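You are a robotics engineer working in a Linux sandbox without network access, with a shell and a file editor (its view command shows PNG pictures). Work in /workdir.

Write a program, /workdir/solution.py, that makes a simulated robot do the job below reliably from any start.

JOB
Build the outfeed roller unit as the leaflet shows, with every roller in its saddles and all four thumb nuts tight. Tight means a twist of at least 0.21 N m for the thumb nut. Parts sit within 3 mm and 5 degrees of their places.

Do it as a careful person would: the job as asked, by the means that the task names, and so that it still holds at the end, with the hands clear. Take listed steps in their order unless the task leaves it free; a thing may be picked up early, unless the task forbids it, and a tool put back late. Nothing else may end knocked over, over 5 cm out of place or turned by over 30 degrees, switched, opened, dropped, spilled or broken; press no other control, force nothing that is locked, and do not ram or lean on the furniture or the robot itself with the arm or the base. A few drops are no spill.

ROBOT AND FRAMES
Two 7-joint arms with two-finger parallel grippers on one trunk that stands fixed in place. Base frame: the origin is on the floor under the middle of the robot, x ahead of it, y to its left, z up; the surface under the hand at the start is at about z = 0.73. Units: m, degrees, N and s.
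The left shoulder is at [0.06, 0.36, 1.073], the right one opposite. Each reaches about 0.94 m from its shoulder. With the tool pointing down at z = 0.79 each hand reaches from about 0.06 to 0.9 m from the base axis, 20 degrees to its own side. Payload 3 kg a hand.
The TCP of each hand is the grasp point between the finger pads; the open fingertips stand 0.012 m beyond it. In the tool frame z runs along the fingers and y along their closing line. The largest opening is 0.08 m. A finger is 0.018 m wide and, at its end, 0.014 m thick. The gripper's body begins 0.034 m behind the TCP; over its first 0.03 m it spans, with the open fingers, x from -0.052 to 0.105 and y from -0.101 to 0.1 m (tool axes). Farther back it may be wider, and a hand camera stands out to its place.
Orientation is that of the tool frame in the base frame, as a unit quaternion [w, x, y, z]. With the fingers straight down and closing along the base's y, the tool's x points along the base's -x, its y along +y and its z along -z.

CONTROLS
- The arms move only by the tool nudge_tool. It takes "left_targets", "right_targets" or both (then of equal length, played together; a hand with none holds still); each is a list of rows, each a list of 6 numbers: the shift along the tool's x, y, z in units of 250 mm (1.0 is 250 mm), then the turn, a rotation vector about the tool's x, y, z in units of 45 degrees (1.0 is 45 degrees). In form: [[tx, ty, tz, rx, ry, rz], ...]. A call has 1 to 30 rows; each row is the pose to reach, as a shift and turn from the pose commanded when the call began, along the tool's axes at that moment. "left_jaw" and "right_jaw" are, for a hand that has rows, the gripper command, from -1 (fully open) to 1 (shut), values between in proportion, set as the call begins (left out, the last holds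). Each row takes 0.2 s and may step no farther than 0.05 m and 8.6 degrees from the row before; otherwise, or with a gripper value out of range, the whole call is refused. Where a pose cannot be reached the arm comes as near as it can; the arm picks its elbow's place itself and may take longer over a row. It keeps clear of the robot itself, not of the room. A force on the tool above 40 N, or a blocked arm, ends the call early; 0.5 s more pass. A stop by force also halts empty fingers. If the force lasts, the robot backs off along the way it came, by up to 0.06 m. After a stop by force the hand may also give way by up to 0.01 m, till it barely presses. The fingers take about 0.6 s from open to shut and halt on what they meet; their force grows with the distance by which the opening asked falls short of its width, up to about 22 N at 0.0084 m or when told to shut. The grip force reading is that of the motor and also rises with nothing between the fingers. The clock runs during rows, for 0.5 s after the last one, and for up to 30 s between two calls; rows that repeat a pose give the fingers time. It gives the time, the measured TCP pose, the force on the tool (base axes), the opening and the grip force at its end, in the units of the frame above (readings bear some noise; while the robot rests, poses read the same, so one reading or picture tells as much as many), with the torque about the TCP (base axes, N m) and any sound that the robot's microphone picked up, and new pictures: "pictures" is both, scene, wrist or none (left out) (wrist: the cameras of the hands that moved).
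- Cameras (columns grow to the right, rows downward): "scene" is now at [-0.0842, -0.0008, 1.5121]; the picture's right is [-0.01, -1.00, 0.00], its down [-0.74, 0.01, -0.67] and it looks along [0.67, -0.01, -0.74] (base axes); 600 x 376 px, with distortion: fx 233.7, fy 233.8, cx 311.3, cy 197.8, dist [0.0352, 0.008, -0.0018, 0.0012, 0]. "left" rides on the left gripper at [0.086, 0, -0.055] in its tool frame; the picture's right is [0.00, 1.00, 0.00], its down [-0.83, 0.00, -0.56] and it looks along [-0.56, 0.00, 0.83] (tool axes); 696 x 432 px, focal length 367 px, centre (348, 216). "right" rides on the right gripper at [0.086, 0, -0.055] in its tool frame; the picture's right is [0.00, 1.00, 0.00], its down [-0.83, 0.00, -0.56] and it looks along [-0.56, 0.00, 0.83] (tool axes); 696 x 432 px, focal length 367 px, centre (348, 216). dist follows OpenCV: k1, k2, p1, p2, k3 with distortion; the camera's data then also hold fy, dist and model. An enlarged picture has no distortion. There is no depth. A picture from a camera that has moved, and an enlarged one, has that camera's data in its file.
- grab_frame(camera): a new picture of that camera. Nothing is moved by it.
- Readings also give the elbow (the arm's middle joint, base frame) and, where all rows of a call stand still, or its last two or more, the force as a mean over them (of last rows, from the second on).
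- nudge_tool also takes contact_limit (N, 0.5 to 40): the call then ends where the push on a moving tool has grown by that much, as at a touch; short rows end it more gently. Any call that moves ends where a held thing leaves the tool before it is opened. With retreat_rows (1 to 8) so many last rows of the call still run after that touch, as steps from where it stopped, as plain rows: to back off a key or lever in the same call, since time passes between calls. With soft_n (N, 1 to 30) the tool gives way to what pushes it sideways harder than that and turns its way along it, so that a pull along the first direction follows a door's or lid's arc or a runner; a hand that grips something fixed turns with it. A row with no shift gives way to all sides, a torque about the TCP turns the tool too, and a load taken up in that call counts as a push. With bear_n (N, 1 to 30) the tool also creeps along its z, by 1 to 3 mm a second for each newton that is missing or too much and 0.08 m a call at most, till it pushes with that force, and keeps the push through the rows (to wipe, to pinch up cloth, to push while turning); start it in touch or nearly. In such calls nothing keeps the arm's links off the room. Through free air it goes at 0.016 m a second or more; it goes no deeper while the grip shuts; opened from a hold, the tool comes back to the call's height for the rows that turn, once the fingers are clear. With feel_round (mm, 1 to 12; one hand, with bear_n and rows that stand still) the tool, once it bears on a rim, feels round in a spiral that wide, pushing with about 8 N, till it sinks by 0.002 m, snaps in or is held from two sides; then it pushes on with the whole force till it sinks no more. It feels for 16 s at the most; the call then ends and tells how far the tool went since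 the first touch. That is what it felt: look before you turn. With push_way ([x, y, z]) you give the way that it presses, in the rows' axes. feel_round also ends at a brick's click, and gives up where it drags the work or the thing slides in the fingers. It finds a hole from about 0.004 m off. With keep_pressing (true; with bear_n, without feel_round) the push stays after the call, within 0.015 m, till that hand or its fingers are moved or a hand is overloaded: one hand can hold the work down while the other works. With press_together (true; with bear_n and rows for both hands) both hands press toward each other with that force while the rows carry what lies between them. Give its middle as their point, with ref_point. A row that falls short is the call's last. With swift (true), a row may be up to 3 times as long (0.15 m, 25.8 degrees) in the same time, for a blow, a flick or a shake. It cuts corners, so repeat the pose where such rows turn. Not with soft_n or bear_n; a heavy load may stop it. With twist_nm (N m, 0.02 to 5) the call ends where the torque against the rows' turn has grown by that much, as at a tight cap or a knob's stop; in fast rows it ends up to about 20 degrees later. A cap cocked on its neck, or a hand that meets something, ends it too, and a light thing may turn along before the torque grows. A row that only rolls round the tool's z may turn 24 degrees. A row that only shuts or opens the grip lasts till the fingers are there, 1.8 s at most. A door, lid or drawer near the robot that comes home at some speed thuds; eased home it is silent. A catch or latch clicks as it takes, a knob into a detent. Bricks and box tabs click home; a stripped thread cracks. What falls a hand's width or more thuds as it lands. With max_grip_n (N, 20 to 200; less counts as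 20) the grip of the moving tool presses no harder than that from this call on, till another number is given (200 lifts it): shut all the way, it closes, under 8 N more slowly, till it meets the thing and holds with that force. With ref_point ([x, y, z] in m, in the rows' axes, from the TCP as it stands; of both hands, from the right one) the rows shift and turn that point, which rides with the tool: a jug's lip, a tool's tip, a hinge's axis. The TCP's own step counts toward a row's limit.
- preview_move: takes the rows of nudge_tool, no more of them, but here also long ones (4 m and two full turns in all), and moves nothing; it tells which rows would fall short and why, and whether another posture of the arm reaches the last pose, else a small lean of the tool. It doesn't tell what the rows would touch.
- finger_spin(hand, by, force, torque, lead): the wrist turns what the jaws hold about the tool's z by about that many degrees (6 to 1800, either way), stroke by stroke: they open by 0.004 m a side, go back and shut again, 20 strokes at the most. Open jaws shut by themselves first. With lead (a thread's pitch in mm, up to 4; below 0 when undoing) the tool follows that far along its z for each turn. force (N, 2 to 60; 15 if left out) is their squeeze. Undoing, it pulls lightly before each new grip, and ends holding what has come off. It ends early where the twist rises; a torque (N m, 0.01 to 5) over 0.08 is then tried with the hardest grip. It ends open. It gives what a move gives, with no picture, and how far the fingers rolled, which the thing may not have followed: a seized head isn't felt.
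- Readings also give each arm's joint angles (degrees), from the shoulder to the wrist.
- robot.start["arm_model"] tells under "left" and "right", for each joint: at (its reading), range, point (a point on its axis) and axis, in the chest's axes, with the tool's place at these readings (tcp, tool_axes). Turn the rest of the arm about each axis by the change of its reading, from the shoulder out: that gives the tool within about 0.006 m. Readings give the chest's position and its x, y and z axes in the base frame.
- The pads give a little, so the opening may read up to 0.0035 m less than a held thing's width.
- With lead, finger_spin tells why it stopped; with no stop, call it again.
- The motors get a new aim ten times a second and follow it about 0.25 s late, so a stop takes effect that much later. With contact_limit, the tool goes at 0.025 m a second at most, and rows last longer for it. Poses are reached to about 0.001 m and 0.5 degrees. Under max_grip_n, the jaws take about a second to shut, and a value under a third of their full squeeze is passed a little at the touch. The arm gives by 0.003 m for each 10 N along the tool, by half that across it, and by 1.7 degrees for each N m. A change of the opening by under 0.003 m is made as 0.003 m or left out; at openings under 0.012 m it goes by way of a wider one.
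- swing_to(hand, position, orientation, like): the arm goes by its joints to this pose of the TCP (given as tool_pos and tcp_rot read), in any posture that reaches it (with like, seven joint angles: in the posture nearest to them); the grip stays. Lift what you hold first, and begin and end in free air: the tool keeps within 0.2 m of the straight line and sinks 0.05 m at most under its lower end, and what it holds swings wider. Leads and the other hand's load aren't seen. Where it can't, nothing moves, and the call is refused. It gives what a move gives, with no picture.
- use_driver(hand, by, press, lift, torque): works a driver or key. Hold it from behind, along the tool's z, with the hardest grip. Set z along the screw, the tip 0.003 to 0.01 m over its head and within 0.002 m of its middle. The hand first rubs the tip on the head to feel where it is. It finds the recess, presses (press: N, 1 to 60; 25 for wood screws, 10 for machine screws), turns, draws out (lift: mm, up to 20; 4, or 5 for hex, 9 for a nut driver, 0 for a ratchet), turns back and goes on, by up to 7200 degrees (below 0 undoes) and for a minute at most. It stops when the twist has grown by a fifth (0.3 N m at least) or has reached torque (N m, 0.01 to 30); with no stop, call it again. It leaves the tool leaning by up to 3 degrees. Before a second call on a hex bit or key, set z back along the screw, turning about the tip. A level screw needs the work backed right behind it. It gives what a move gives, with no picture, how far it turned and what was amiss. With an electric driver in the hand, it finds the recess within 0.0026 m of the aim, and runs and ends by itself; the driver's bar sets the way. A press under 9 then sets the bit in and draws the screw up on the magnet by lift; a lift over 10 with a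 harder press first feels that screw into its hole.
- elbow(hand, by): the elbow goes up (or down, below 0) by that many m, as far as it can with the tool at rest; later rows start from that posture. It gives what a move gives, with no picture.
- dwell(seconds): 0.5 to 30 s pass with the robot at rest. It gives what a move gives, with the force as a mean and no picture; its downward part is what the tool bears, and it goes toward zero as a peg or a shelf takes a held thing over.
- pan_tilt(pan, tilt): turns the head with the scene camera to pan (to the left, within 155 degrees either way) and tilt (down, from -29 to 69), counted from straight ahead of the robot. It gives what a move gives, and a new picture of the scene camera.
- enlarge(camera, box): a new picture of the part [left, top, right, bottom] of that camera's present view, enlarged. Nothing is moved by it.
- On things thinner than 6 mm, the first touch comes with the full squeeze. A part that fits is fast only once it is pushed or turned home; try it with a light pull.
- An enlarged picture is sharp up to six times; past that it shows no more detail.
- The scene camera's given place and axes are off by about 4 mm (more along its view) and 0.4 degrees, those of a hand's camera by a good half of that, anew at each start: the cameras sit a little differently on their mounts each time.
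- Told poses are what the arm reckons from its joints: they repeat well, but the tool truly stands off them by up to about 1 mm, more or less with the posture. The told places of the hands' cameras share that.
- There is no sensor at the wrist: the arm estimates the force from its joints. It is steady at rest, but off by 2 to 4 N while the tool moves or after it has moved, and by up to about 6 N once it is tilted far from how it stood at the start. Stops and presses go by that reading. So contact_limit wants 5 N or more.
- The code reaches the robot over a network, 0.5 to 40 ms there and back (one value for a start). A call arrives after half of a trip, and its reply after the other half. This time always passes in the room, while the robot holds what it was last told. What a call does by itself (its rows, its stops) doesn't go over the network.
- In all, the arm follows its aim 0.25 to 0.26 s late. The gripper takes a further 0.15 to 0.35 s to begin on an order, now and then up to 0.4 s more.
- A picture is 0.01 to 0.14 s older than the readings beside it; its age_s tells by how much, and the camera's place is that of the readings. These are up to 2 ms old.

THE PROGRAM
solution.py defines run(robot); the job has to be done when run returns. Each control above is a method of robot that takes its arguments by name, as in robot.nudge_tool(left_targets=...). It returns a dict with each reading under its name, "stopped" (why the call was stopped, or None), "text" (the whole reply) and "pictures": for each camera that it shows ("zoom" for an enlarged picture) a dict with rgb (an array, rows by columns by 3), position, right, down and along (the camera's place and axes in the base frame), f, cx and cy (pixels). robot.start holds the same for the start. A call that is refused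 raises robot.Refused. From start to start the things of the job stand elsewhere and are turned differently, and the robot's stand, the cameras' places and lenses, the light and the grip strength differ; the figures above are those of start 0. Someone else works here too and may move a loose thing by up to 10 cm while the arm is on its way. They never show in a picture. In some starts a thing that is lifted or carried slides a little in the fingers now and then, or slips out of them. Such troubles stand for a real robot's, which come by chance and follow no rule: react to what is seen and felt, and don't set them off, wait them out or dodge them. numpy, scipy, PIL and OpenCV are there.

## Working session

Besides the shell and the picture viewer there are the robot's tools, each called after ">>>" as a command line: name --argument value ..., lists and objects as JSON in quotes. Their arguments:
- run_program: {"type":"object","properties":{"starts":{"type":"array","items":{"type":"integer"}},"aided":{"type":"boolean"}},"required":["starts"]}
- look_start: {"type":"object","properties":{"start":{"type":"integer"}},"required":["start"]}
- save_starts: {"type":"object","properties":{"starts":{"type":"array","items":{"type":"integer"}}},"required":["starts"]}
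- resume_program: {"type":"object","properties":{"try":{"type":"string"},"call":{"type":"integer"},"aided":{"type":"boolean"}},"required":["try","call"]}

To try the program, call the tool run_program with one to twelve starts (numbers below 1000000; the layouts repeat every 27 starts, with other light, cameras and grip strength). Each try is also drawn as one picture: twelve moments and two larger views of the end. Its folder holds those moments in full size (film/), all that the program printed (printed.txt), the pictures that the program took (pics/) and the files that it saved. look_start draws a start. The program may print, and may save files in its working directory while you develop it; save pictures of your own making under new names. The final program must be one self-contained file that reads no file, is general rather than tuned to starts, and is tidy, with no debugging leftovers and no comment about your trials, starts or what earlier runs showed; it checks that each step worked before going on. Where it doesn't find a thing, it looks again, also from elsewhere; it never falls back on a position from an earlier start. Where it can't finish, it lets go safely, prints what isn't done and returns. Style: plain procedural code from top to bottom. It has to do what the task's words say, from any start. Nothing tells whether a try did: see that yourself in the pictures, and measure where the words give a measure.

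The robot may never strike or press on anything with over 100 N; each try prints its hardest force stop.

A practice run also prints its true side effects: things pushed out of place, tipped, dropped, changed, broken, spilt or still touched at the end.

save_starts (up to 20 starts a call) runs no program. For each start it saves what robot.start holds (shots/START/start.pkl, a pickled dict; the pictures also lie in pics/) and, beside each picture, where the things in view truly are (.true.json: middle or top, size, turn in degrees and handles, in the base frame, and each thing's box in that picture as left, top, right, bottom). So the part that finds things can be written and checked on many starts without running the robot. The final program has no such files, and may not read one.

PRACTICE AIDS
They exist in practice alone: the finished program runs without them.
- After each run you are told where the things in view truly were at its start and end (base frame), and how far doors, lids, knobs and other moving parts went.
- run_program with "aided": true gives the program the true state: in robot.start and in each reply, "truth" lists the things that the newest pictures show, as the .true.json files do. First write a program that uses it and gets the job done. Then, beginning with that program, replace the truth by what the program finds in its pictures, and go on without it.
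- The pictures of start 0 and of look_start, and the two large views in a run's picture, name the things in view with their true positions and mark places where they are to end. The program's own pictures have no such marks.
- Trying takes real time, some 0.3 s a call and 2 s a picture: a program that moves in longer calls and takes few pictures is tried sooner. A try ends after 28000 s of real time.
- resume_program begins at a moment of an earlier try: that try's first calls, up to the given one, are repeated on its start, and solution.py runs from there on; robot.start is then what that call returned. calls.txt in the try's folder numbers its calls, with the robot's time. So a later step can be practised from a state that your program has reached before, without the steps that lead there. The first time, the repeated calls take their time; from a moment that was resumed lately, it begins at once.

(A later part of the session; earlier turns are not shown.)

```bash
cd /workdir && ls dev src && wc -l src/*.py && diff -r dev/src_040 src | head -200
```

```text
dev:
again.py
brief.py
bundle.py
cams.pkl
d10.py
ed.py
exp1.py
exp2.py
exp3.py
exp4.py
exp5.py
exp6.py
flip.py
h_drag.py
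h_drop.py
h_keeper.py
h_roller.py
h_shift.py
h_spin.py
h_stuck.py
h_twist.py
hk.sh
job0.pkl
job1.pkl
job10.pkl
job12.pkl
job13.pkl
job2.pkl
job3.pkl
job5.pkl
job6.pkl
job7.pkl
job8.pkl
job9.pkl
lib0.py
lib1.py
load.py
log.sh
mc.py
meas1.py
meas2.py
meas3.py
meas4.py
meas5.py
meas6.py
meas7.py
mk.py
mont.py
rdiff.py
regress.py
respot.py
rl.py
seg.sh
sol_017.py
solution_040.py
src_012
src_015
src_017
src_024
src_025
src_028
src_029
src_030
src_034
src_036
src_039
src_040
svy.py
t1.py
t_mat.py
t_plan.py
t_seeds.py
t_seeds2.py
t_shows.py
t_survey.py
t_vis.py
tile.py
trace.py
tw.py
unit.py
vis.py
why.py

src:
a_geometry.py
b_shapes.py
c_parts.py
d_edges.py
e_search.py
f_motion.py
g_room.py
h_looking.py
i_finding.py
j_planning.py
k_handling.py
l_job.py
   92 src/a_geometry.py
   78 src/b_shapes.py
  100 src/c_parts.py
  186 src/d_edges.py
  190 src/e_search.py
   74 src/f_motion.py
  166 src/g_room.py
  105 src/h_looking.py
  244 src/i_finding.py
  176 src/j_planning.py
  293 src/k_handling.py
   85 src/l_job.py
 1789 total
diff -r dev/src_040/g_room.py src/g_room.py
137,139c137,140
<     """Takes an arm to its place of rest. Where no swing leads there, it lifts its elbow and begins the way straight."""
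<     home = frame((0.35, 0.5 * SIDE[hand], 1.05), tool_turn())
<     for _ in range(4):
---
>     """Takes an arm to its place of rest. Where no swing leads there, it goes straight for a bit, towards a place ahead
>     of its shoulder where it turns about most freely, and takes up its usual posture."""
>     home, ahead = (frame((x, y * SIDE[hand], z), tool_turn()) for x, y, z in ((0.35, 0.5, 1.05), (0.6, 0.4, 1.07)))
>     for _ in range(8):
143,144c144,146
<         start = tool_pose(job, hand)
<         move(job, hand, raised(start, 0.05), *between(raised(start, 0.05), raised(home, 0.05))[:4])
---
>         start = raised(tool_pose(job, hand), 0.05)
>         move(job, hand, start, *between(start, ahead)[:4])
>         swing_over(job, hand, tool_pose(job, hand))
diff -r dev/src_040/j_planning.py src/j_planning.py
106c106,107
<     """The best way to take a part, or None. If need be, a long part is taken by a spare hold, a small one askew."""
---
>     """The best way to take a part, or None. If need be, a long part is taken by a spare hold and a small one askew,
>     as is at last a strip that leans on something."""
113a115,117
>     if not plans and model in STRIPS:
>         holds, slack = model.holds + model.spare, turns(part.pose[:3, 0], (-14, 14, -28, 28))
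>         plans = [plan for hand in hands for plan in best_grip(job, part, hand, holds, slack, relief(job, part))]
124c128
<     gains = np.minimum(room[:, -1], 40).mean(1) + job.chance.random(len(ways))
---
>     gains, blocked = np.minimum(room[:, -1], 40).mean(1) + job.chance.random(len(ways)), (room == 0).mean(2)
126c130,131
<     gains[(np.diff((room == 0).sum(2)).max(1) > 0) | (then > np.maximum(now + 3 * MM, 0.15))] = 0
---
>     free = (blocked - np.minimum.accumulate(blocked, axis=1)).max(1) < 0.12
>     free &= then < np.maximum(now + 3 * MM, 0.15)
130,136c135,144
<     way, plans = ways[gains.argmax()], []
<     for hand in hands:
<         costs = np.max([tool_costs(job, hand, maps, shifted(poses, share * way), 0, 0) for share in (0, 0.5, 1)], 0)
<         costs += np.linalg.norm((poses - part.pose)[:, :2, 3], axis=1) / 0.004
<         if gains.max() > 0 and np.isfinite(costs.min()):
<             plans.append(Record(hand=hand, pose=poses[costs.argmin()], way=way, cost=costs.min()))
<     return min(plans, key=lambda plan: plan.cost, default=None)
---
>     for way in ways[free][np.argsort(-gains[free])[:4]]:
>         plans = []
>         for hand in hands:
>             costs = np.max([tool_costs(job, hand, maps, shifted(poses, share * way), 0, 0) for share in (0, 0.5, 1)], 0)
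>             costs += np.linalg.norm((poses - part.pose)[:, :2, 3], axis=1) / 0.004
>             if np.isfinite(costs.min()):
>                 plans.append(Record(hand=hand, pose=poses[costs.argmin()], way=way, cost=costs.min()))
>         if plans:
>             return min(plans, key=lambda plan: plan.cost)
>     return None
```

```bash
cd /workdir && cat dev/h_drop.py && cat dev/h_stuck.py && cat dev/mk.py
```

```text
luck = np.random.default_rng()
real_swing_over = swing_over
S.drops = {}
ODDS = {'side rail': .08, 'saddle': .09, 'roller': .2, 'keeper strip': .12, 'thumb nut': .25}
def swing_over(job, hand, goal):
    part = job.load
    if part is None or opening(job, hand) < .005 or S.drops.get(part.model.name, 0) >= (1 if part.model.outline else 2) or luck.random() > ODDS[part.model.name]:
        return real_swing_over(job, hand, goal)
    way = between(tool_pose(job, hand), goal, .005, 2)
    if not real_swing_over(job, hand, way[int(luck.uniform(.3, 1) * len(way))]): return False
    S.drops[part.model.name] = S.drops.get(part.model.name, 0) + 1
    say('PUT DROP', mm(apply(inverse(job.base.pose), (tool_pose(job, hand) @ part.held)[None, :3, 3]))[0].astype(int))
    set_jaws(job, hand, part.width + .012); move(job, hand, tool_pose(job, hand)); set_jaws(job, hand, 0)
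    job.readings['stopped'] = 'dropped'
    return False

def run(robot):
    job = new_job(robot); hand = 'right'
    np.set_printoptions(precision=2, suppress=True, linewidth=200)
    home = frame((0.35, -0.5, 1.05), tool_turn())
    def J(tag): print(tag, job.readings[hand + '_joint angles'], tool_pose(job, hand)[:3, 3], 'lean %.0f' % lean_of(tool_pose(job, hand)), 'elbow', job.readings[hand + '_elbow'], flush=True)
    def sw(p, like=True):
        k = {'like': posture(job, hand, p).tolist() if like is True else like} if like else {}
        try: note(job, robot.swing_to(hand=hand, position=p[:3, 3].tolist(), orientation=np.roll(Rotation.from_matrix(p[:3, :3]).as_quat(), 1).tolist(), **k)); return True
        except robot.Refused: return False
    for h in HANDS: park(job, h)
    calibrate(job, hand, [doubled_picture(job, hand)])
    calibrate(job, 'left', [doubled_picture(job, 'left')])
    survey(job, overview(job))
    for part in sorted(loose_parts(job, SADDLE), key=lambda p: np.linalg.norm(p.pose[:3, 3] - (.512, -.383, .738))):
        rough = plan_grip(job, part, [hand])
        plan = plan_grip(job, part, [hand]) if rough and look_closely(job, part, rough) else None
        if plan and take(job, part, plan): break
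    J('taken'); move(job, hand, raised(tool_pose(job, hand), .2)); J('risen')
    low = frame((0.513, -0.382, 0.80), Rotation.from_quat([0.3821, 0.9022, -0.0804, 0.1831]).as_matrix())
    def reproduce():
        for _ in range(4):
            try: park(job, hand); break
            except Stuck: pass
        sw(raised(low, 0.06), [42.9, 36.6, -40.3, 149.7, -17.6, -12.8, 74.9])
        sw(raised(low, .1), [100, 22.6, -100.6, 153.8, 0.0, 26.1, 48.6])
        sw(raised(low, .195), [133.2, 22.6, -130.6, 153.8, 0.0, 26.1, 48.6]); J('\nflipped w%.3f' % opening(job, hand))
    chance = np.random.default_rng(1)
    reproduce(); print('home like', sw(home)); print('home any', sw(home, False)); J('after'); print('home like', sw(home)); J('after')
    reproduce(); p = tool_pose(job, hand); print('same place', sw(p)); J('after'); print('home like', sw(home)); J('after')
    for rep in range(3):
        reproduce()
        for i in range(30):
            p = frame(chance.uniform((.4, -.55, 1.0), (.7, -.15, 1.2)), tool_turn(chance.uniform(-60, 60)))
            if sw(p): print('accepted', i, p[:3, 3], posture(job, hand, p)); break
        print('home like', sw(home)); J('after')
    for place in ((.6, -.4, 1.05), (.55, -.45, 1.1), (.65, -.36, 1.0)):
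        reproduce(); print('straight', place, move(job, hand, frame(place, tool_turn()))); J('out')
        note(job, robot.elbow(hand=hand, by=0.3)); J('elbow'); print('home like', sw(home)); J('after')
    print(' '*3000)
import sys,glob,pickle,base64
src=''.join(open(f).read() for f in sorted(glob.glob('/workdir/src/*.py')))
if sys.argv[1:]!=['final']:
    tr=open('/workdir/dev/trace.py').read()
    if len(sys.argv)>2:
        st=pickle.load(open(f'/workdir/runs/{sys.argv[1]}/states.pkl','rb')); c=int(sys.argv[2])
        tr=tr.replace('RESUME = None','RESUME = (%d, %r)'%(c,base64.b64encode(st[c]).decode()))
    import os
    if os.environ.get('STOP'): tr=tr.replace('STOP_AT = None','STOP_AT = %r'%os.environ['STOP'])
    src+=tr
compile(src,'s','exec'); open('/workdir/solution.py','w').write(src)
```

```bash
cd /workdir && cat src/j_planning.py src/k_handling.py
```

```text
# ---------------------------------------------------------------- choosing grips and places

PAD = grid(np.arange(-7.5, 8, 1.5), (0,), np.arange(-4.5, 12, 1.5)) * MM
LEEWAYS = np.array([7, 11, 17, 25]) * MM
PITCHES = np.arange(-34.5, 50, 1.5)
SLACK = combined(turns(Z, (0, -12, 12, -24, 24)), np.r_[[np.eye(3)], turns(X, (-14, 14)), turns(Y, (-14, 14))])


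def grips_on(model, holds):
    """The ways to hold a part: tool poses in its frame, the widths held, and costs that grow as less pad bears and
    as the hold lies further from the middle than the others."""
    poses, widths, costs, nearest = [], [], [], min(abs(hold[0][0]) for hold in holds)
    for middle, across, width, deepest in holds:
        square = frame(np.multiply(middle, MM), np.c_[np.cross(across, np.roll(across, 1)), across, np.roll(across, 1)])
        offsets = grid((0, -4, 4), (0,), [-depth for depth in (3, 5.5, 8, 10, 12.5, 15) if depth <= deepest]) * MM
        grips = combined(square @ frame(rotation=turns(Y, np.arange(0, 360, 7.5))), frame(offsets))
        pads = [apply(grips, PAD + side * (width / 2 - 1.5) * MM * Y) for side in (-1, 1)]
        bearing = np.min([inside(model, pad).mean(-1) for pad in pads], axis=0)
        for grip, share in zip(grips[bearing > 0.15], bearing[bearing > 0.15]):
            poses.append(grip)
            widths.append(width * MM)
            costs.append(0.6 / share + abs((inverse(grip) @ square)[0, 3]) / 0.005 + (abs(middle[0]) - nearest) / 12)
    return np.array(poses), np.array(widths), np.array(costs)


def tool_costs(job, hand, maps, poses, widths, least_room):
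    """What it costs to put the tool at these poses; infinite where it is out of reach or lacks room."""
    costs = np.where(lean_of(poses) < 56, 0, np.inf)
    costs[costs == 0] = strain(job, hand, poses[costs == 0])
    usable = np.isfinite(costs)
    room = in_batches(partial(headroom, job, hand, maps), poses[usable], np.broadcast_to(widths, costs.shape)[usable])
    costs[usable] += np.where(room > least_room, np.exp(-np.maximum(room, 0) / (2 * MM)), np.inf)
    return costs


def leeway_at(maps, poses, widths):
    """How much wider than these widths the fingers can open."""
    return LEEWAYS[np.cumprod([finger_room(maps, poses, widths + more) > 0 for more in LEEWAYS[1:]], axis=0).sum(0)]


def seat_places(job, model):
    """The free seats, each in all the ways that a part fits it."""
    seats = model.seats
    if model is NUT:
        seats = np.array([inverse(job.base.pose) @ within_reach(job, job.base.pose @ seat) for seat in seats])
    return combined(seats[free_seats(job, model)], frame(rotation=model.symmetries))


def seating_costs(job, hand, maps, model, grips, widths, least_room):
    """The cost of each place in the free seats for each grip. Nothing may lie on the seat; a nut has to lie on the
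    tool's axis, to be spun; and a strip has to be taken by its own hold."""
    places = job.base.pose @ seat_places(job, model)
    costs = tool_costs(job, hand, maps, places[:, None] @ grips, widths + LEEWAYS[0], least_room)
    costs[height_over(maps.fine, places[:, None, :3, 3] + 6 * MM * spokes(Z, 4)) < -3 * MM] = np.inf
    if model is NUT:
        costs[:, (lean_of(grips) > 4) | (np.linalg.norm(inverse(grips)[:, :2, 3], axis=1) > 1.3 * MM)] = np.inf
    if model in STRIPS:
        costs[:, abs(grips[:, 0, 3] - model.holds[0][0][0] * MM) > 0.04] = np.inf
    return costs


def landing_costs(model, grips):
    """The cost of setting a part down, for each grip and pitch of the tool: it grows with the quarter turns that the
    part still lacks to stand upright, and with the angle by which it drops onto a face."""
    ups = np.einsum("sij,gjk,pk->gpsi", model.symmetries, grips[:, :3, :3], tool_turn(0, PITCHES)[:, 2], optimize=True)
    drop, quarters = arc(abs(ups).max((2, 3))), np.round(arc(ups[..., 2].max(2)) / 90)
    slope = 90 - arc(abs(ups[:, :, 0, 0])) if model.outline else 0
    too_far = np.maximum(drop - np.where((model is NUT) & (quarters == 1), 12, 23), 0) + np.maximum(slope - 1.5, 0)
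    return 18 * quarters + (drop / 15) ** 2 + 10 * too_far + (PITCHES / 25) ** 2


def best_grip(job, part, hand, holds, slack, maps):
    """The best of these holds, taken askew by any of these turns, such that the part can go to a seat or else be set
    down in a handier way. Grips that were tried at this place before are shunned."""
    model = part.model
    ground = cv2.erode(relief(job, part).fine, np.ones((11, 11)))
    gap = np.clip(height_over(ground, apply(part.pose, np.r_[model.corners, model.points])), -2.5 * MM, 3 * MM)
    near = Record(fine=maps.fine + gap, coarse=maps.coarse + gap)
    grips, widths, weakness = grips_on(model, holds)
    alike = model.symmetries[::3 if len(slack) > 1 and model is NUT else 1]
    poses = frame(part.pose[:3, 3], combined(slack, part.pose[:3, :3] @ alike))[:, None] @ grips
    costs = tool_costs(job, hand, near, poses, widths + LEEWAYS[0], 0)
    usable = np.isfinite(costs)
    if not usable.any():
        return []
    leeways = in_batches(partial(leeway_at, near), poses[usable], np.broadcast_to(widths, costs.shape)[usable])
    costs[usable] += 0.02 / leeways
    costs += np.repeat((angle_of(slack) / 9) ** 2 + 3 * (len(slack) > 1), len(alike))[:, None]
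    for tried in job.tried:
        if distance(tried, part.pose) < 0.1 and distance(tried, poses[usable]).min() < 0.01:
            costs += 4 * np.exp(-(angle_of(tried[:3, :3].T @ poses[..., :3, :3]) / 18) ** 2)
    (usable,) = np.nonzero(usable.any(0))
    seating = seating_costs(job, hand, relief(job, part), model, grips[usable], widths[usable], 0.3 * MM)
    onward = np.minimum(seating.min(0), 7 + landing_costs(model, grips[usable]).min(1))
    total = costs.min(0)[usable] + weakness[usable] + onward
    best = usable[total.argmin()]
    pose = poses[costs[:, best].argmin(), best]
    return [Record(hand=hand, pose=pose, held=inverse(grips[best]), width=widths[best],
                   opening=widths[best] + leeway_at(near, pose, widths[best]),
                   cost=total.min() + 0.3 * (hand != job.hand))]


def plan_grip(job, part, hands):
    """The best way to take a part, or None. If need be, a long part is taken by a spare hold and a small one askew,
    as is at last a strip that leans on something."""
    model, maps = part.model, relief(job, part)
    plans = [plan for hand in hands for plan in best_grip(job, part, hand, model.holds, SLACK[:1], maps)]
    if all(plan.cost > 16 for plan in plans):
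        if model is RAIL:
            maps.fine = np.maximum(maps.fine, relief(job).fine - 2.5 * MM)
        holds, slack = (model.spare, SLACK[:1]) if model.outline else (model.holds, SLACK[1:])
        plans += [plan for hand in hands for plan in best_grip(job, part, hand, holds, slack, maps)]
    if not plans and model in STRIPS:
        holds, slack = model.holds + model.spare, turns(part.pose[:3, 0], (-14, 14, -28, 28))
        plans = [plan for hand in hands for plan in best_grip(job, part, hand, holds, slack, relief(job, part))]
    return min(plans, key=lambda plan: plan.cost, default=None)


def plan_drag(job, part, hands):
    """Where the shut fingers can press on a part, and the way to draw it that gains it most room without running it
    into something or towards the table's edge; None if there is no such way."""
    maps, body = relief(job, part), apply(part.pose, part.model.points)
    gaps = cv2.distanceTransform(np.uint8(maps.fine < body[:, 2].min() + 5 * MM), cv2.DIST_L2, 5)
    ways = np.concatenate([length * spokes(Z, 16) for length in (0.02, 0.035, 0.05)])
    room = heights_at(gaps, body + (ways[:, None] * np.linspace(0, 1, 8)[:, None])[:, :, None])
    gains, blocked = np.minimum(room[:, -1], 40).mean(1) + job.chance.random(len(ways)), (room == 0).mean(2)
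    now, then = (abs(apply(inverse(job.base.pose), part.pose[:3, 3] + shift)[:, 1]) for shift in (0 * ways, ways))
    free = (blocked - np.minimum.accumulate(blocked, axis=1)).max(1) < 0.12
    free &= then < np.maximum(now + 3 * MM, 0.15)
    spots = part.pose[:3, 3] + grid(range(-8, 9, 2), range(-8, 9, 2), (0,)) * MM
    spots[:, 2] = heights_at(relief(Record(floor=job.floor, things=[part])).fine, spots) + 0.012
    poses = combined(frame(spots), frame(rotation=tool_turn(np.arange(0, 360, 15))))
    for way in ways[free][np.argsort(-gains[free])[:4]]:
        plans = []
        for hand in hands:
            costs = np.max([tool_costs(job, hand, maps, shifted(poses, share * way), 0, 0) for share in (0, 0.5, 1)], 0)
            costs += np.linalg.norm((poses - part.pose)[:, :2, 3], axis=1) / 0.004
            if np.isfinite(costs.min()):
                plans.append(Record(hand=hand, pose=poses[costs.argmin()], way=way, cost=costs.min()))
        if plans:
            return min(plans, key=lambda plan: plan.cost)
    return None


def plan_seat(job, hand):
    """The seat for the carried part and its place there, in the base's frame; None if no seat can be reached."""
    part, grips = job.load, inverse(job.load.held)[None]
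    costs = seating_costs(job, hand, relief(job), part.model, grips, np.array([part.width]), -1.5 * MM)[:, 0]
    costs += 1.5 * part.tries * job.chance.random(len(costs))
    return seat_places(job, part.model)[costs.argmin()] if np.isfinite(costs.min()) else None


def plan_rest(job, hand):
    """The tool's pose to set the carried part down: on a level place with room around it, within reach of a hand that
    also reaches a free seat, and if it lies on its side, then with its top towards the robot."""
    part, maps, count = job.load, relief(job), 4000
    landing = landing_costs(part.model, inverse(part.held)[None])[0]
    choice = job.chance.choice(np.flatnonzero(landing < landing.min() + 5), count)
    yaws = job.chance.normal(90 * job.chance.integers(0, 4, count), 8 if part.model.outline else 25)
    places = frame(apply(job.base.pose, job.chance.uniform((-0.37, -0.16, 0), (0.37, 0.16, 0), (count, 3))),
                   tool_turn(yaws, PITCHES[choice]) @ part.held[:3, :3])
    body = apply(places, np.r_[part.model.corners, part.model.points[::3], 0.5 * part.model.corners])
    poses = raised(places, -height_over(maps.fine, body)) @ inverse(part.held)
    costs = landing[choice] + 4 * places[:, 0, 2] + tool_costs(job, hand, maps, poses, part.width + LEEWAYS[0], 0)
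    for margin, bump, cost in ((3, 2.5, 100), (14, 2.5, 6), (28, 2.5, 4), (55, 45, 6)):
        square = np.ones((2 * margin + 1,) * 2)
        highest, lowest = (heights_at(spread(maps.fine, square), body) for spread in (cv2.dilate, cv2.erode))
        costs += cost * (highest.max(1) - lowest.min(1) > bump * MM)
    upright = frame((poses @ part.held)[:, :3, 3], tool_turn())
    seats = job.base.pose @ seat_places(job, part.model)
    onward = [np.minimum(strain(job, either, upright), 20)
              + 100 * max(distance(seats, frame(job.shoulders[either])).min(initial=2) - 0.8, 0) for either in HANDS]
    costs += np.min(onward, axis=0) + 0.1 * np.max(onward, axis=0) + 4 * distance(poses, tool_pose(job, hand))
    return poses[costs.argmin()] if costs.min() < 95 else part.origin @ inverse(part.held)


# ---------------------------------------------------------------- handling the parts

TWIST = 0.25
ROLL_TO_SPIN = -90
ROUND_NUT = 0.044


def beside(job, hand, pose, height, model):
    """A pose over this one, to its side and towards the end of a long part, for a second view. A rail is rather
    held over the base than beside it, where it would hide the base's edge."""
    shifts = grid((0.02 + model.size[0] / 4, 0, -0.03), (-0.045, 0.045), (0,))
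    poses = raised(pose @ frame(shifts), height)
    costs = np.minimum(strain(job, hand, poses), 50) + (0, 0, 5, 5, 8, 8)
    return poses[np.argmin(costs + 50 * distance(poses, job.base.pose) * (model is RAIL))]


def is_holding(job, hand, part):
    return abs(opening(job, hand) - part.width + MM) < 3 * MM


def measure_load(job, hand, view):
    """Measures how the carried part sits in the fingers: as it was gripped, unless it has clearly slid since.
    Tells whether it is held and could be made out."""
    if not is_holding(job, hand, job.load):
        return False
    part, views = job.load, [in_tool_frame(view)]
    screens = [Record(model=thing.model, pose=inverse(view.tool) @ thing.pose) for thing in job.things]
    pivot = inverse(part.gripped)[:3, 3] * X
    how = dict(screens=screens, tolerance=0.3 * MM, reaches=(2, 1.2, 0.8, 0.5, 0.4), prior=part.gripped, pivot=pivot)
    sag = 2 if part.model.outline else 1
    found = best_fit(views, part.model, [part.held], trust=(0.4, 0.2, 0.4, 0.3, sag, 0.15), **how)
    moved = distance(found.pose @ frame(pivot), part.gripped @ frame(pivot)) > 2 * MM
    if found.support < 0.6 or moved:
        slides = grid((0, -4, 4), (0,), (0, -4, 4, 8)) * MM
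        tips = turns(Y, np.array([0, -1, 1]) * (4 if part.model.outline else 14))
        middle = (part.held @ frame(pivot))[:3, 3]
        starts = combined(frame(middle + slides), frame(rotation=tips)) @ shifted(part.held, -middle)
        slid = best_fit(views, part.model, starts, trust=(4, 0.2, 6, 0.3, 15, 0.15), **how)
        if slid.support > max(found.support + (-0.02 if moved else 0.12), 0.48):
            found, part.gripped = slid, slid.pose
    if found.support > 0.3:
        part.held = found.pose
    return found.support > 0.3


def carrying_view(job, hand):
    """Measures the carried part, and gives the view without it; None if the part couldn't be measured."""
    view = snap(job, hand)
    if not measure_load(job, hand, view):
        return None
    job.load.pose = view.tool @ job.load.held
    return masked_view(view, bodies_of([job.load]))


def look_closely(job, part, plan):
    """Measures a part from beside and from over a planned grip. Tells whether it lies loose where it was thought to."""
    expected = part.pose
    views = [look_from(job, plan.hand, pose)
             for pose in (beside(job, plan.hand, plan.pose, 0.09, part.model), raised(plan.pose, 0.04))]
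    return (find_again(job, views, part) and part.seat is None and distance(part.pose, expected) < 0.012
            and shows(views[-1], part, others_than(job, part)))


def take(job, part, plan):
    """Grips a part and lifts it. Tells whether it is held."""
    hand = plan.hand
    if not travel(job, hand, raised(plan.pose, 0.03), plan.opening):
        return False
    move(job, hand, plan.pose, contact_limit=8)
    short = (inverse(tool_pose(job, hand)) @ plan.pose)[:3, 3]
    if np.linalg.norm(short) < 5 * MM:
        set_jaws(job, hand, 0)
        part.held = part.gripped = shifted(plan.held, np.clip(short, -2 * MM, 2 * MM) * (1, 0, 1))
        part.width, part.origin = plan.width, plan.pose @ plan.held
        if is_holding(job, hand, part):
            job.things, job.load = others_than(job, part), part
        else:
            set_jaws(job, hand, plan.opening)
    move(job, hand, raised(plan.pose, 0.04))
    return job.load is part


def let_go(job, hand):
    """Opens the fingers, rises, and looks where the part has come to lie."""
    part, pose = job.load, tool_pose(job, hand)
    set_jaws(job, hand, part.width + leeway_at(relief(job), pose, part.width))
    part.pose, job.load = pose @ part.held, None
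    job.things.append(part)
    check(job, hand, part)


def check(job, hand, part):
    """Rises from a part and measures it from two sides, with the unit if that is near. Tells whether it is seated."""
    pose = tool_pose(job, hand)
    move(job, hand, raised(pose, 0.04))
    views = [look_from(job, hand, pose) for pose in (raised(pose, 0.04), beside(job, hand, pose, 0.08, part.model))]
    around = [masked_view(view, bodies_of([part])) for view in views]
    if distance(pose, job.base.pose) < 0.19 and not measure_unit(job, around):
        if not find_unit(job, look_over(job, area(job.base.pose[:3, 3], 0.2, 0.25), 0.33, 3)):
            return False
        measure_unit(job, around)
    return find_again(job, views, part) and part.seat is not None


def drag(job, part):
    """Draws a part that can't be gripped out into the open, with the shut fingers pressing on its top."""
    rough = plan_drag(job, part, HANDS)
    if rough is None:
        return
    hand = job.hand = rough.hand
    plan = plan_drag(job, part, [hand]) if look_closely(job, part, rough) else None
    if plan is None or plan_grip(job, part, HANDS) or not travel(job, hand, raised(plan.pose, 0.03), 0):
        return
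    move(job, hand, raised(plan.pose, 0.004), raised(plan.pose, -0.004), contact_limit=7)
    pressing = raised(tool_pose(job, hand), -2 * MM)
    move(job, hand, pressing, shifted(pressing, plan.way), step=0.004)
    part.pose = shifted(part.pose, plan.way)
    check(job, hand, part)


def set_down(job, hand):
    """Sets the carried part down on a free place; if it has slipped out, notes where to seek it."""
    for _ in range(4):
        goal = plan_rest(job, hand)
        if opening(job, hand) < 5 * MM or travel(job, hand, raised(goal, 0.02), clearance=0.01):
            break
    if opening(job, hand) > 5 * MM:
        move(job, hand, raised(goal, 0.004), raised(goal, -0.001), contact_limit=7)
    if opening(job, hand) > 5 * MM:
        let_go(job, hand)
    else:
        job.last_seen, job.load = (tool_pose(job, hand) @ job.load.held)[:3, 3], None


def seat_as_seen(job, view, place):
    """Where the carried part is to go. A saddle goes by its rail, which has play on the studs."""
    seat = job.base.pose @ place
    if job.load.model is not SADDLE:
        return seat
    rail = min(things_of(job, RAIL), key=lambda rail: distance(rail.pose, seat))
    seen = best_fit([view], RAIL, [rail.pose], others_than(job, rail), reaches=(1.5, 1, 0.7),
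                    trust=(0.6, 0.6, 0.2, 0.1, 0.1, 0.2))
    return seen.pose @ inverse(rail.pose) @ seat


def go_round(job, hand):
    """Presses the tool down a little and takes it round in a level spiral, outwards and back."""
    radii = np.minimum(1.5 + np.arange(27) / 6, np.arange(26, -1, -1) / 1.2) * MM
    move(job, hand, *shifted(raised(tool_pose(job, hand), -2.5 * MM), radii[:, None] * np.tile(spokes(Z, 9), (3, 1))))


def sway(job, hand, pivot):
    """Swings the tool to and fro about a stud, sinking a little meanwhile."""
    angles = np.sin(np.arange(1, 25) * np.pi / 6) * np.repeat((1.0, 1.6), 12)
    swings = frame(pivot - np.outer(np.linspace(0.5, 2.5, 24), Z * MM), turn(Z, angles)) @ frame(-pivot)
    move(job, hand, *(swings @ tool_pose(job, hand)))


def caught_ends(job, hand, seat):
    """The holes of the carried strip, and which of them stand on the tips of their studs."""
    holes = apply(tool_pose(job, hand) @ job.load.held, np.outer((-128, 128), X * MM))
    return holes, holes[:, 2] > seat[2, 3] + job.load.model.entry - 3.5 * MM


def thread(job, hand, seat):
    """Lowers a strip just onto its studs and seeks those that it misses, for pushed on with one end caught it would
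    jam. Tells whether both are in."""
    for _ in range(4):
        move(job, hand, raised(seat @ inverse(job.load.held), job.load.model.entry - 6 * MM), contact_limit=10)
        if not carrying_view(job, hand):
            return False
        holes, caught = caught_ends(job, hand, seat)
        if not caught.any():
            return True
        if caught.all():
            go_round(job, hand)
        else:
            sway(job, hand, holes[caught.argmin()])
    return False


def push_home(job, hand, seat, depth):
    """Lowers the carried part by that depth into its seat. If it is caught on a rim, it feels round for the way in."""
    part = job.load
    move(job, hand, raised(seat @ inverse(part.held), depth + 0.004))
    if part.model in STRIPS and not thread(job, hand, seat):
        return
    goal = seat @ inverse(part.held)
    height = (tool_pose(job, hand) - goal)[2, 3]
    move(job, hand, raised(goal, height - MM), raised(goal, -0.7 * MM), contact_limit=10)
    if part.model in (SADDLE, ROLLER) and abs((tool_pose(job, hand) - goal)[2, 3] - depth) < 4.5 * MM:
        down = (-tool_pose(job, hand)[2, :3]).tolist()
        note(job, job.robot.nudge_tool(**{hand + "_targets": [[0] * 6] * 2}, bear_n=10, feel_round=3, push_way=down))


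def aim(job, hand, place):
    """Carries the part over a place in the unit, and looks from beside and there. Gives the seat as seen, or None."""
    part = job.load
    lookout = beside(job, hand, job.base.pose @ place @ inverse(part.held), part.model.entry + 0.06, part.model)
    far = carrying_view(job, hand) if travel(job, hand, lookout, clearance=0.015) else None
    if not far or not measure_unit(job, [far]):
        return None
    over = raised(job.base.pose @ place @ inverse(part.held), part.model.entry + 0.012)
    near = carrying_view(job, hand) if travel(job, hand, over) else None
    if not near or plan_seat(job, hand) is None or not measure_unit(job, [far, near]):
        return None
    return seat_as_seen(job, near, place)


def insert(job, hand):
    """Brings the carried part to a seat and pushes it home. Tells whether it is there."""
    part, model = job.load, job.load.model
    rest = 7.3 * MM * (model is NUT)
    for _ in range(3):
        place = plan_seat(job, hand) if carrying_view(job, hand) else None
        seat = None if place is None else aim(job, hand, place)
        if seat is None:
            return False
        push_home(job, hand, raised(seat, rest), model.entry - rest)
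        carrying_view(job, hand)
        across, up, angle = misfit(model, tool_pose(job, hand) @ part.held, raised(seat, rest))
        down = (up < model.entry / MM / 2 and not caught_ends(job, hand, seat)[1].any()) if model in STRIPS else up < 3
        if is_holding(job, hand, part) and down and across < 4.5 and angle < 6:
            return True
        move(job, hand, raised(tool_pose(job, hand), model.entry + 0.02 - up * MM))
    return False


def spin(job, hand):
    """Spins the nut between the fingers on. Tells whether the twist rose to the torque wanted."""
    reply = note(job, job.robot.finger_spin(hand=hand, by=1800, force=15, torque=TWIST, lead=1.25))
    return "torque asked" in (reply["stopped"] or "")


def reach_for(job, nut):
    """Puts the open fingers of the handier hand round a nut on its stud. Tells whether they got there."""
    poses = within_reach(job, frame(nut.pose[:3, 3])) @ frame(9.8 * MM * Z, tool_turn(np.arange(0, 360, 15)))
    hand = job.hand = min(HANDS, key=lambda hand: strain(job, hand, poses).min() + (hand != job.hand))
    goal = poses[np.argmin(abs(posture(job, hand, poses)[:, 6] - ROLL_TO_SPIN))]
    return travel(job, hand, raised(goal, 0.025), ROUND_NUT) and move(job, hand, goal, contact_limit=8)


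def stands_fast(job, hand):
    """Gives a nut a last stroke with the hardest grip, as the twist is read only roughly. Tells whether the nut
    stood fast, so that its ridges pushed the fingers apart."""
    set_jaws(job, hand, 0)
    widths = []
    for _ in range(6):
        move(job, hand, tool_pose(job, hand) @ frame(rotation=turn(Z, 15)))
        widths.append(opening(job, hand))
    set_jaws(job, hand, ROUND_NUT)
    return np.diff(widths).max() > 0.5 * MM


def tighten(job, nut):
    """Goes on spinning a nut, taking it anew each time, till it is seen to be down and felt to be tight."""
    for attempt in range(6):
        if not reach_for(job, nut):
            continue
        resisted = spin(job, job.hand)
        if not check(job, job.hand, nut):
            return
        down = misfit(NUT, nut.pose, job.base.pose @ NUT.seats[nut.seat])[1] < 3.5
        if down and (resisted or attempt > 1) and reach_for(job, nut):
            nut.tight = stands_fast(job, job.hand)
            if not check(job, job.hand, nut) or nut.tight:
                return


def fit_part(job, part):
    """One try to bring a part nearer to its seat."""
    part.tries += 1
    rough = plan_grip(job, part, HANDS)
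    if rough is None:
        if part.tries > 3:
            drag(job, part)
        return
    hand = job.hand = rough.hand
    plan = plan_grip(job, part, [hand]) if look_closely(job, part, rough) else None
    job.tried.append((plan or rough).pose)
    if plan is None or not take(job, part, plan):
        return
    if not insert(job, hand):
        set_down(job, hand)
    elif part.model is not NUT:
        let_go(job, hand)
    else:
        spin(job, hand)
        let_go(job, hand)
        if part.seat is not None:
            tighten(job, part)
```

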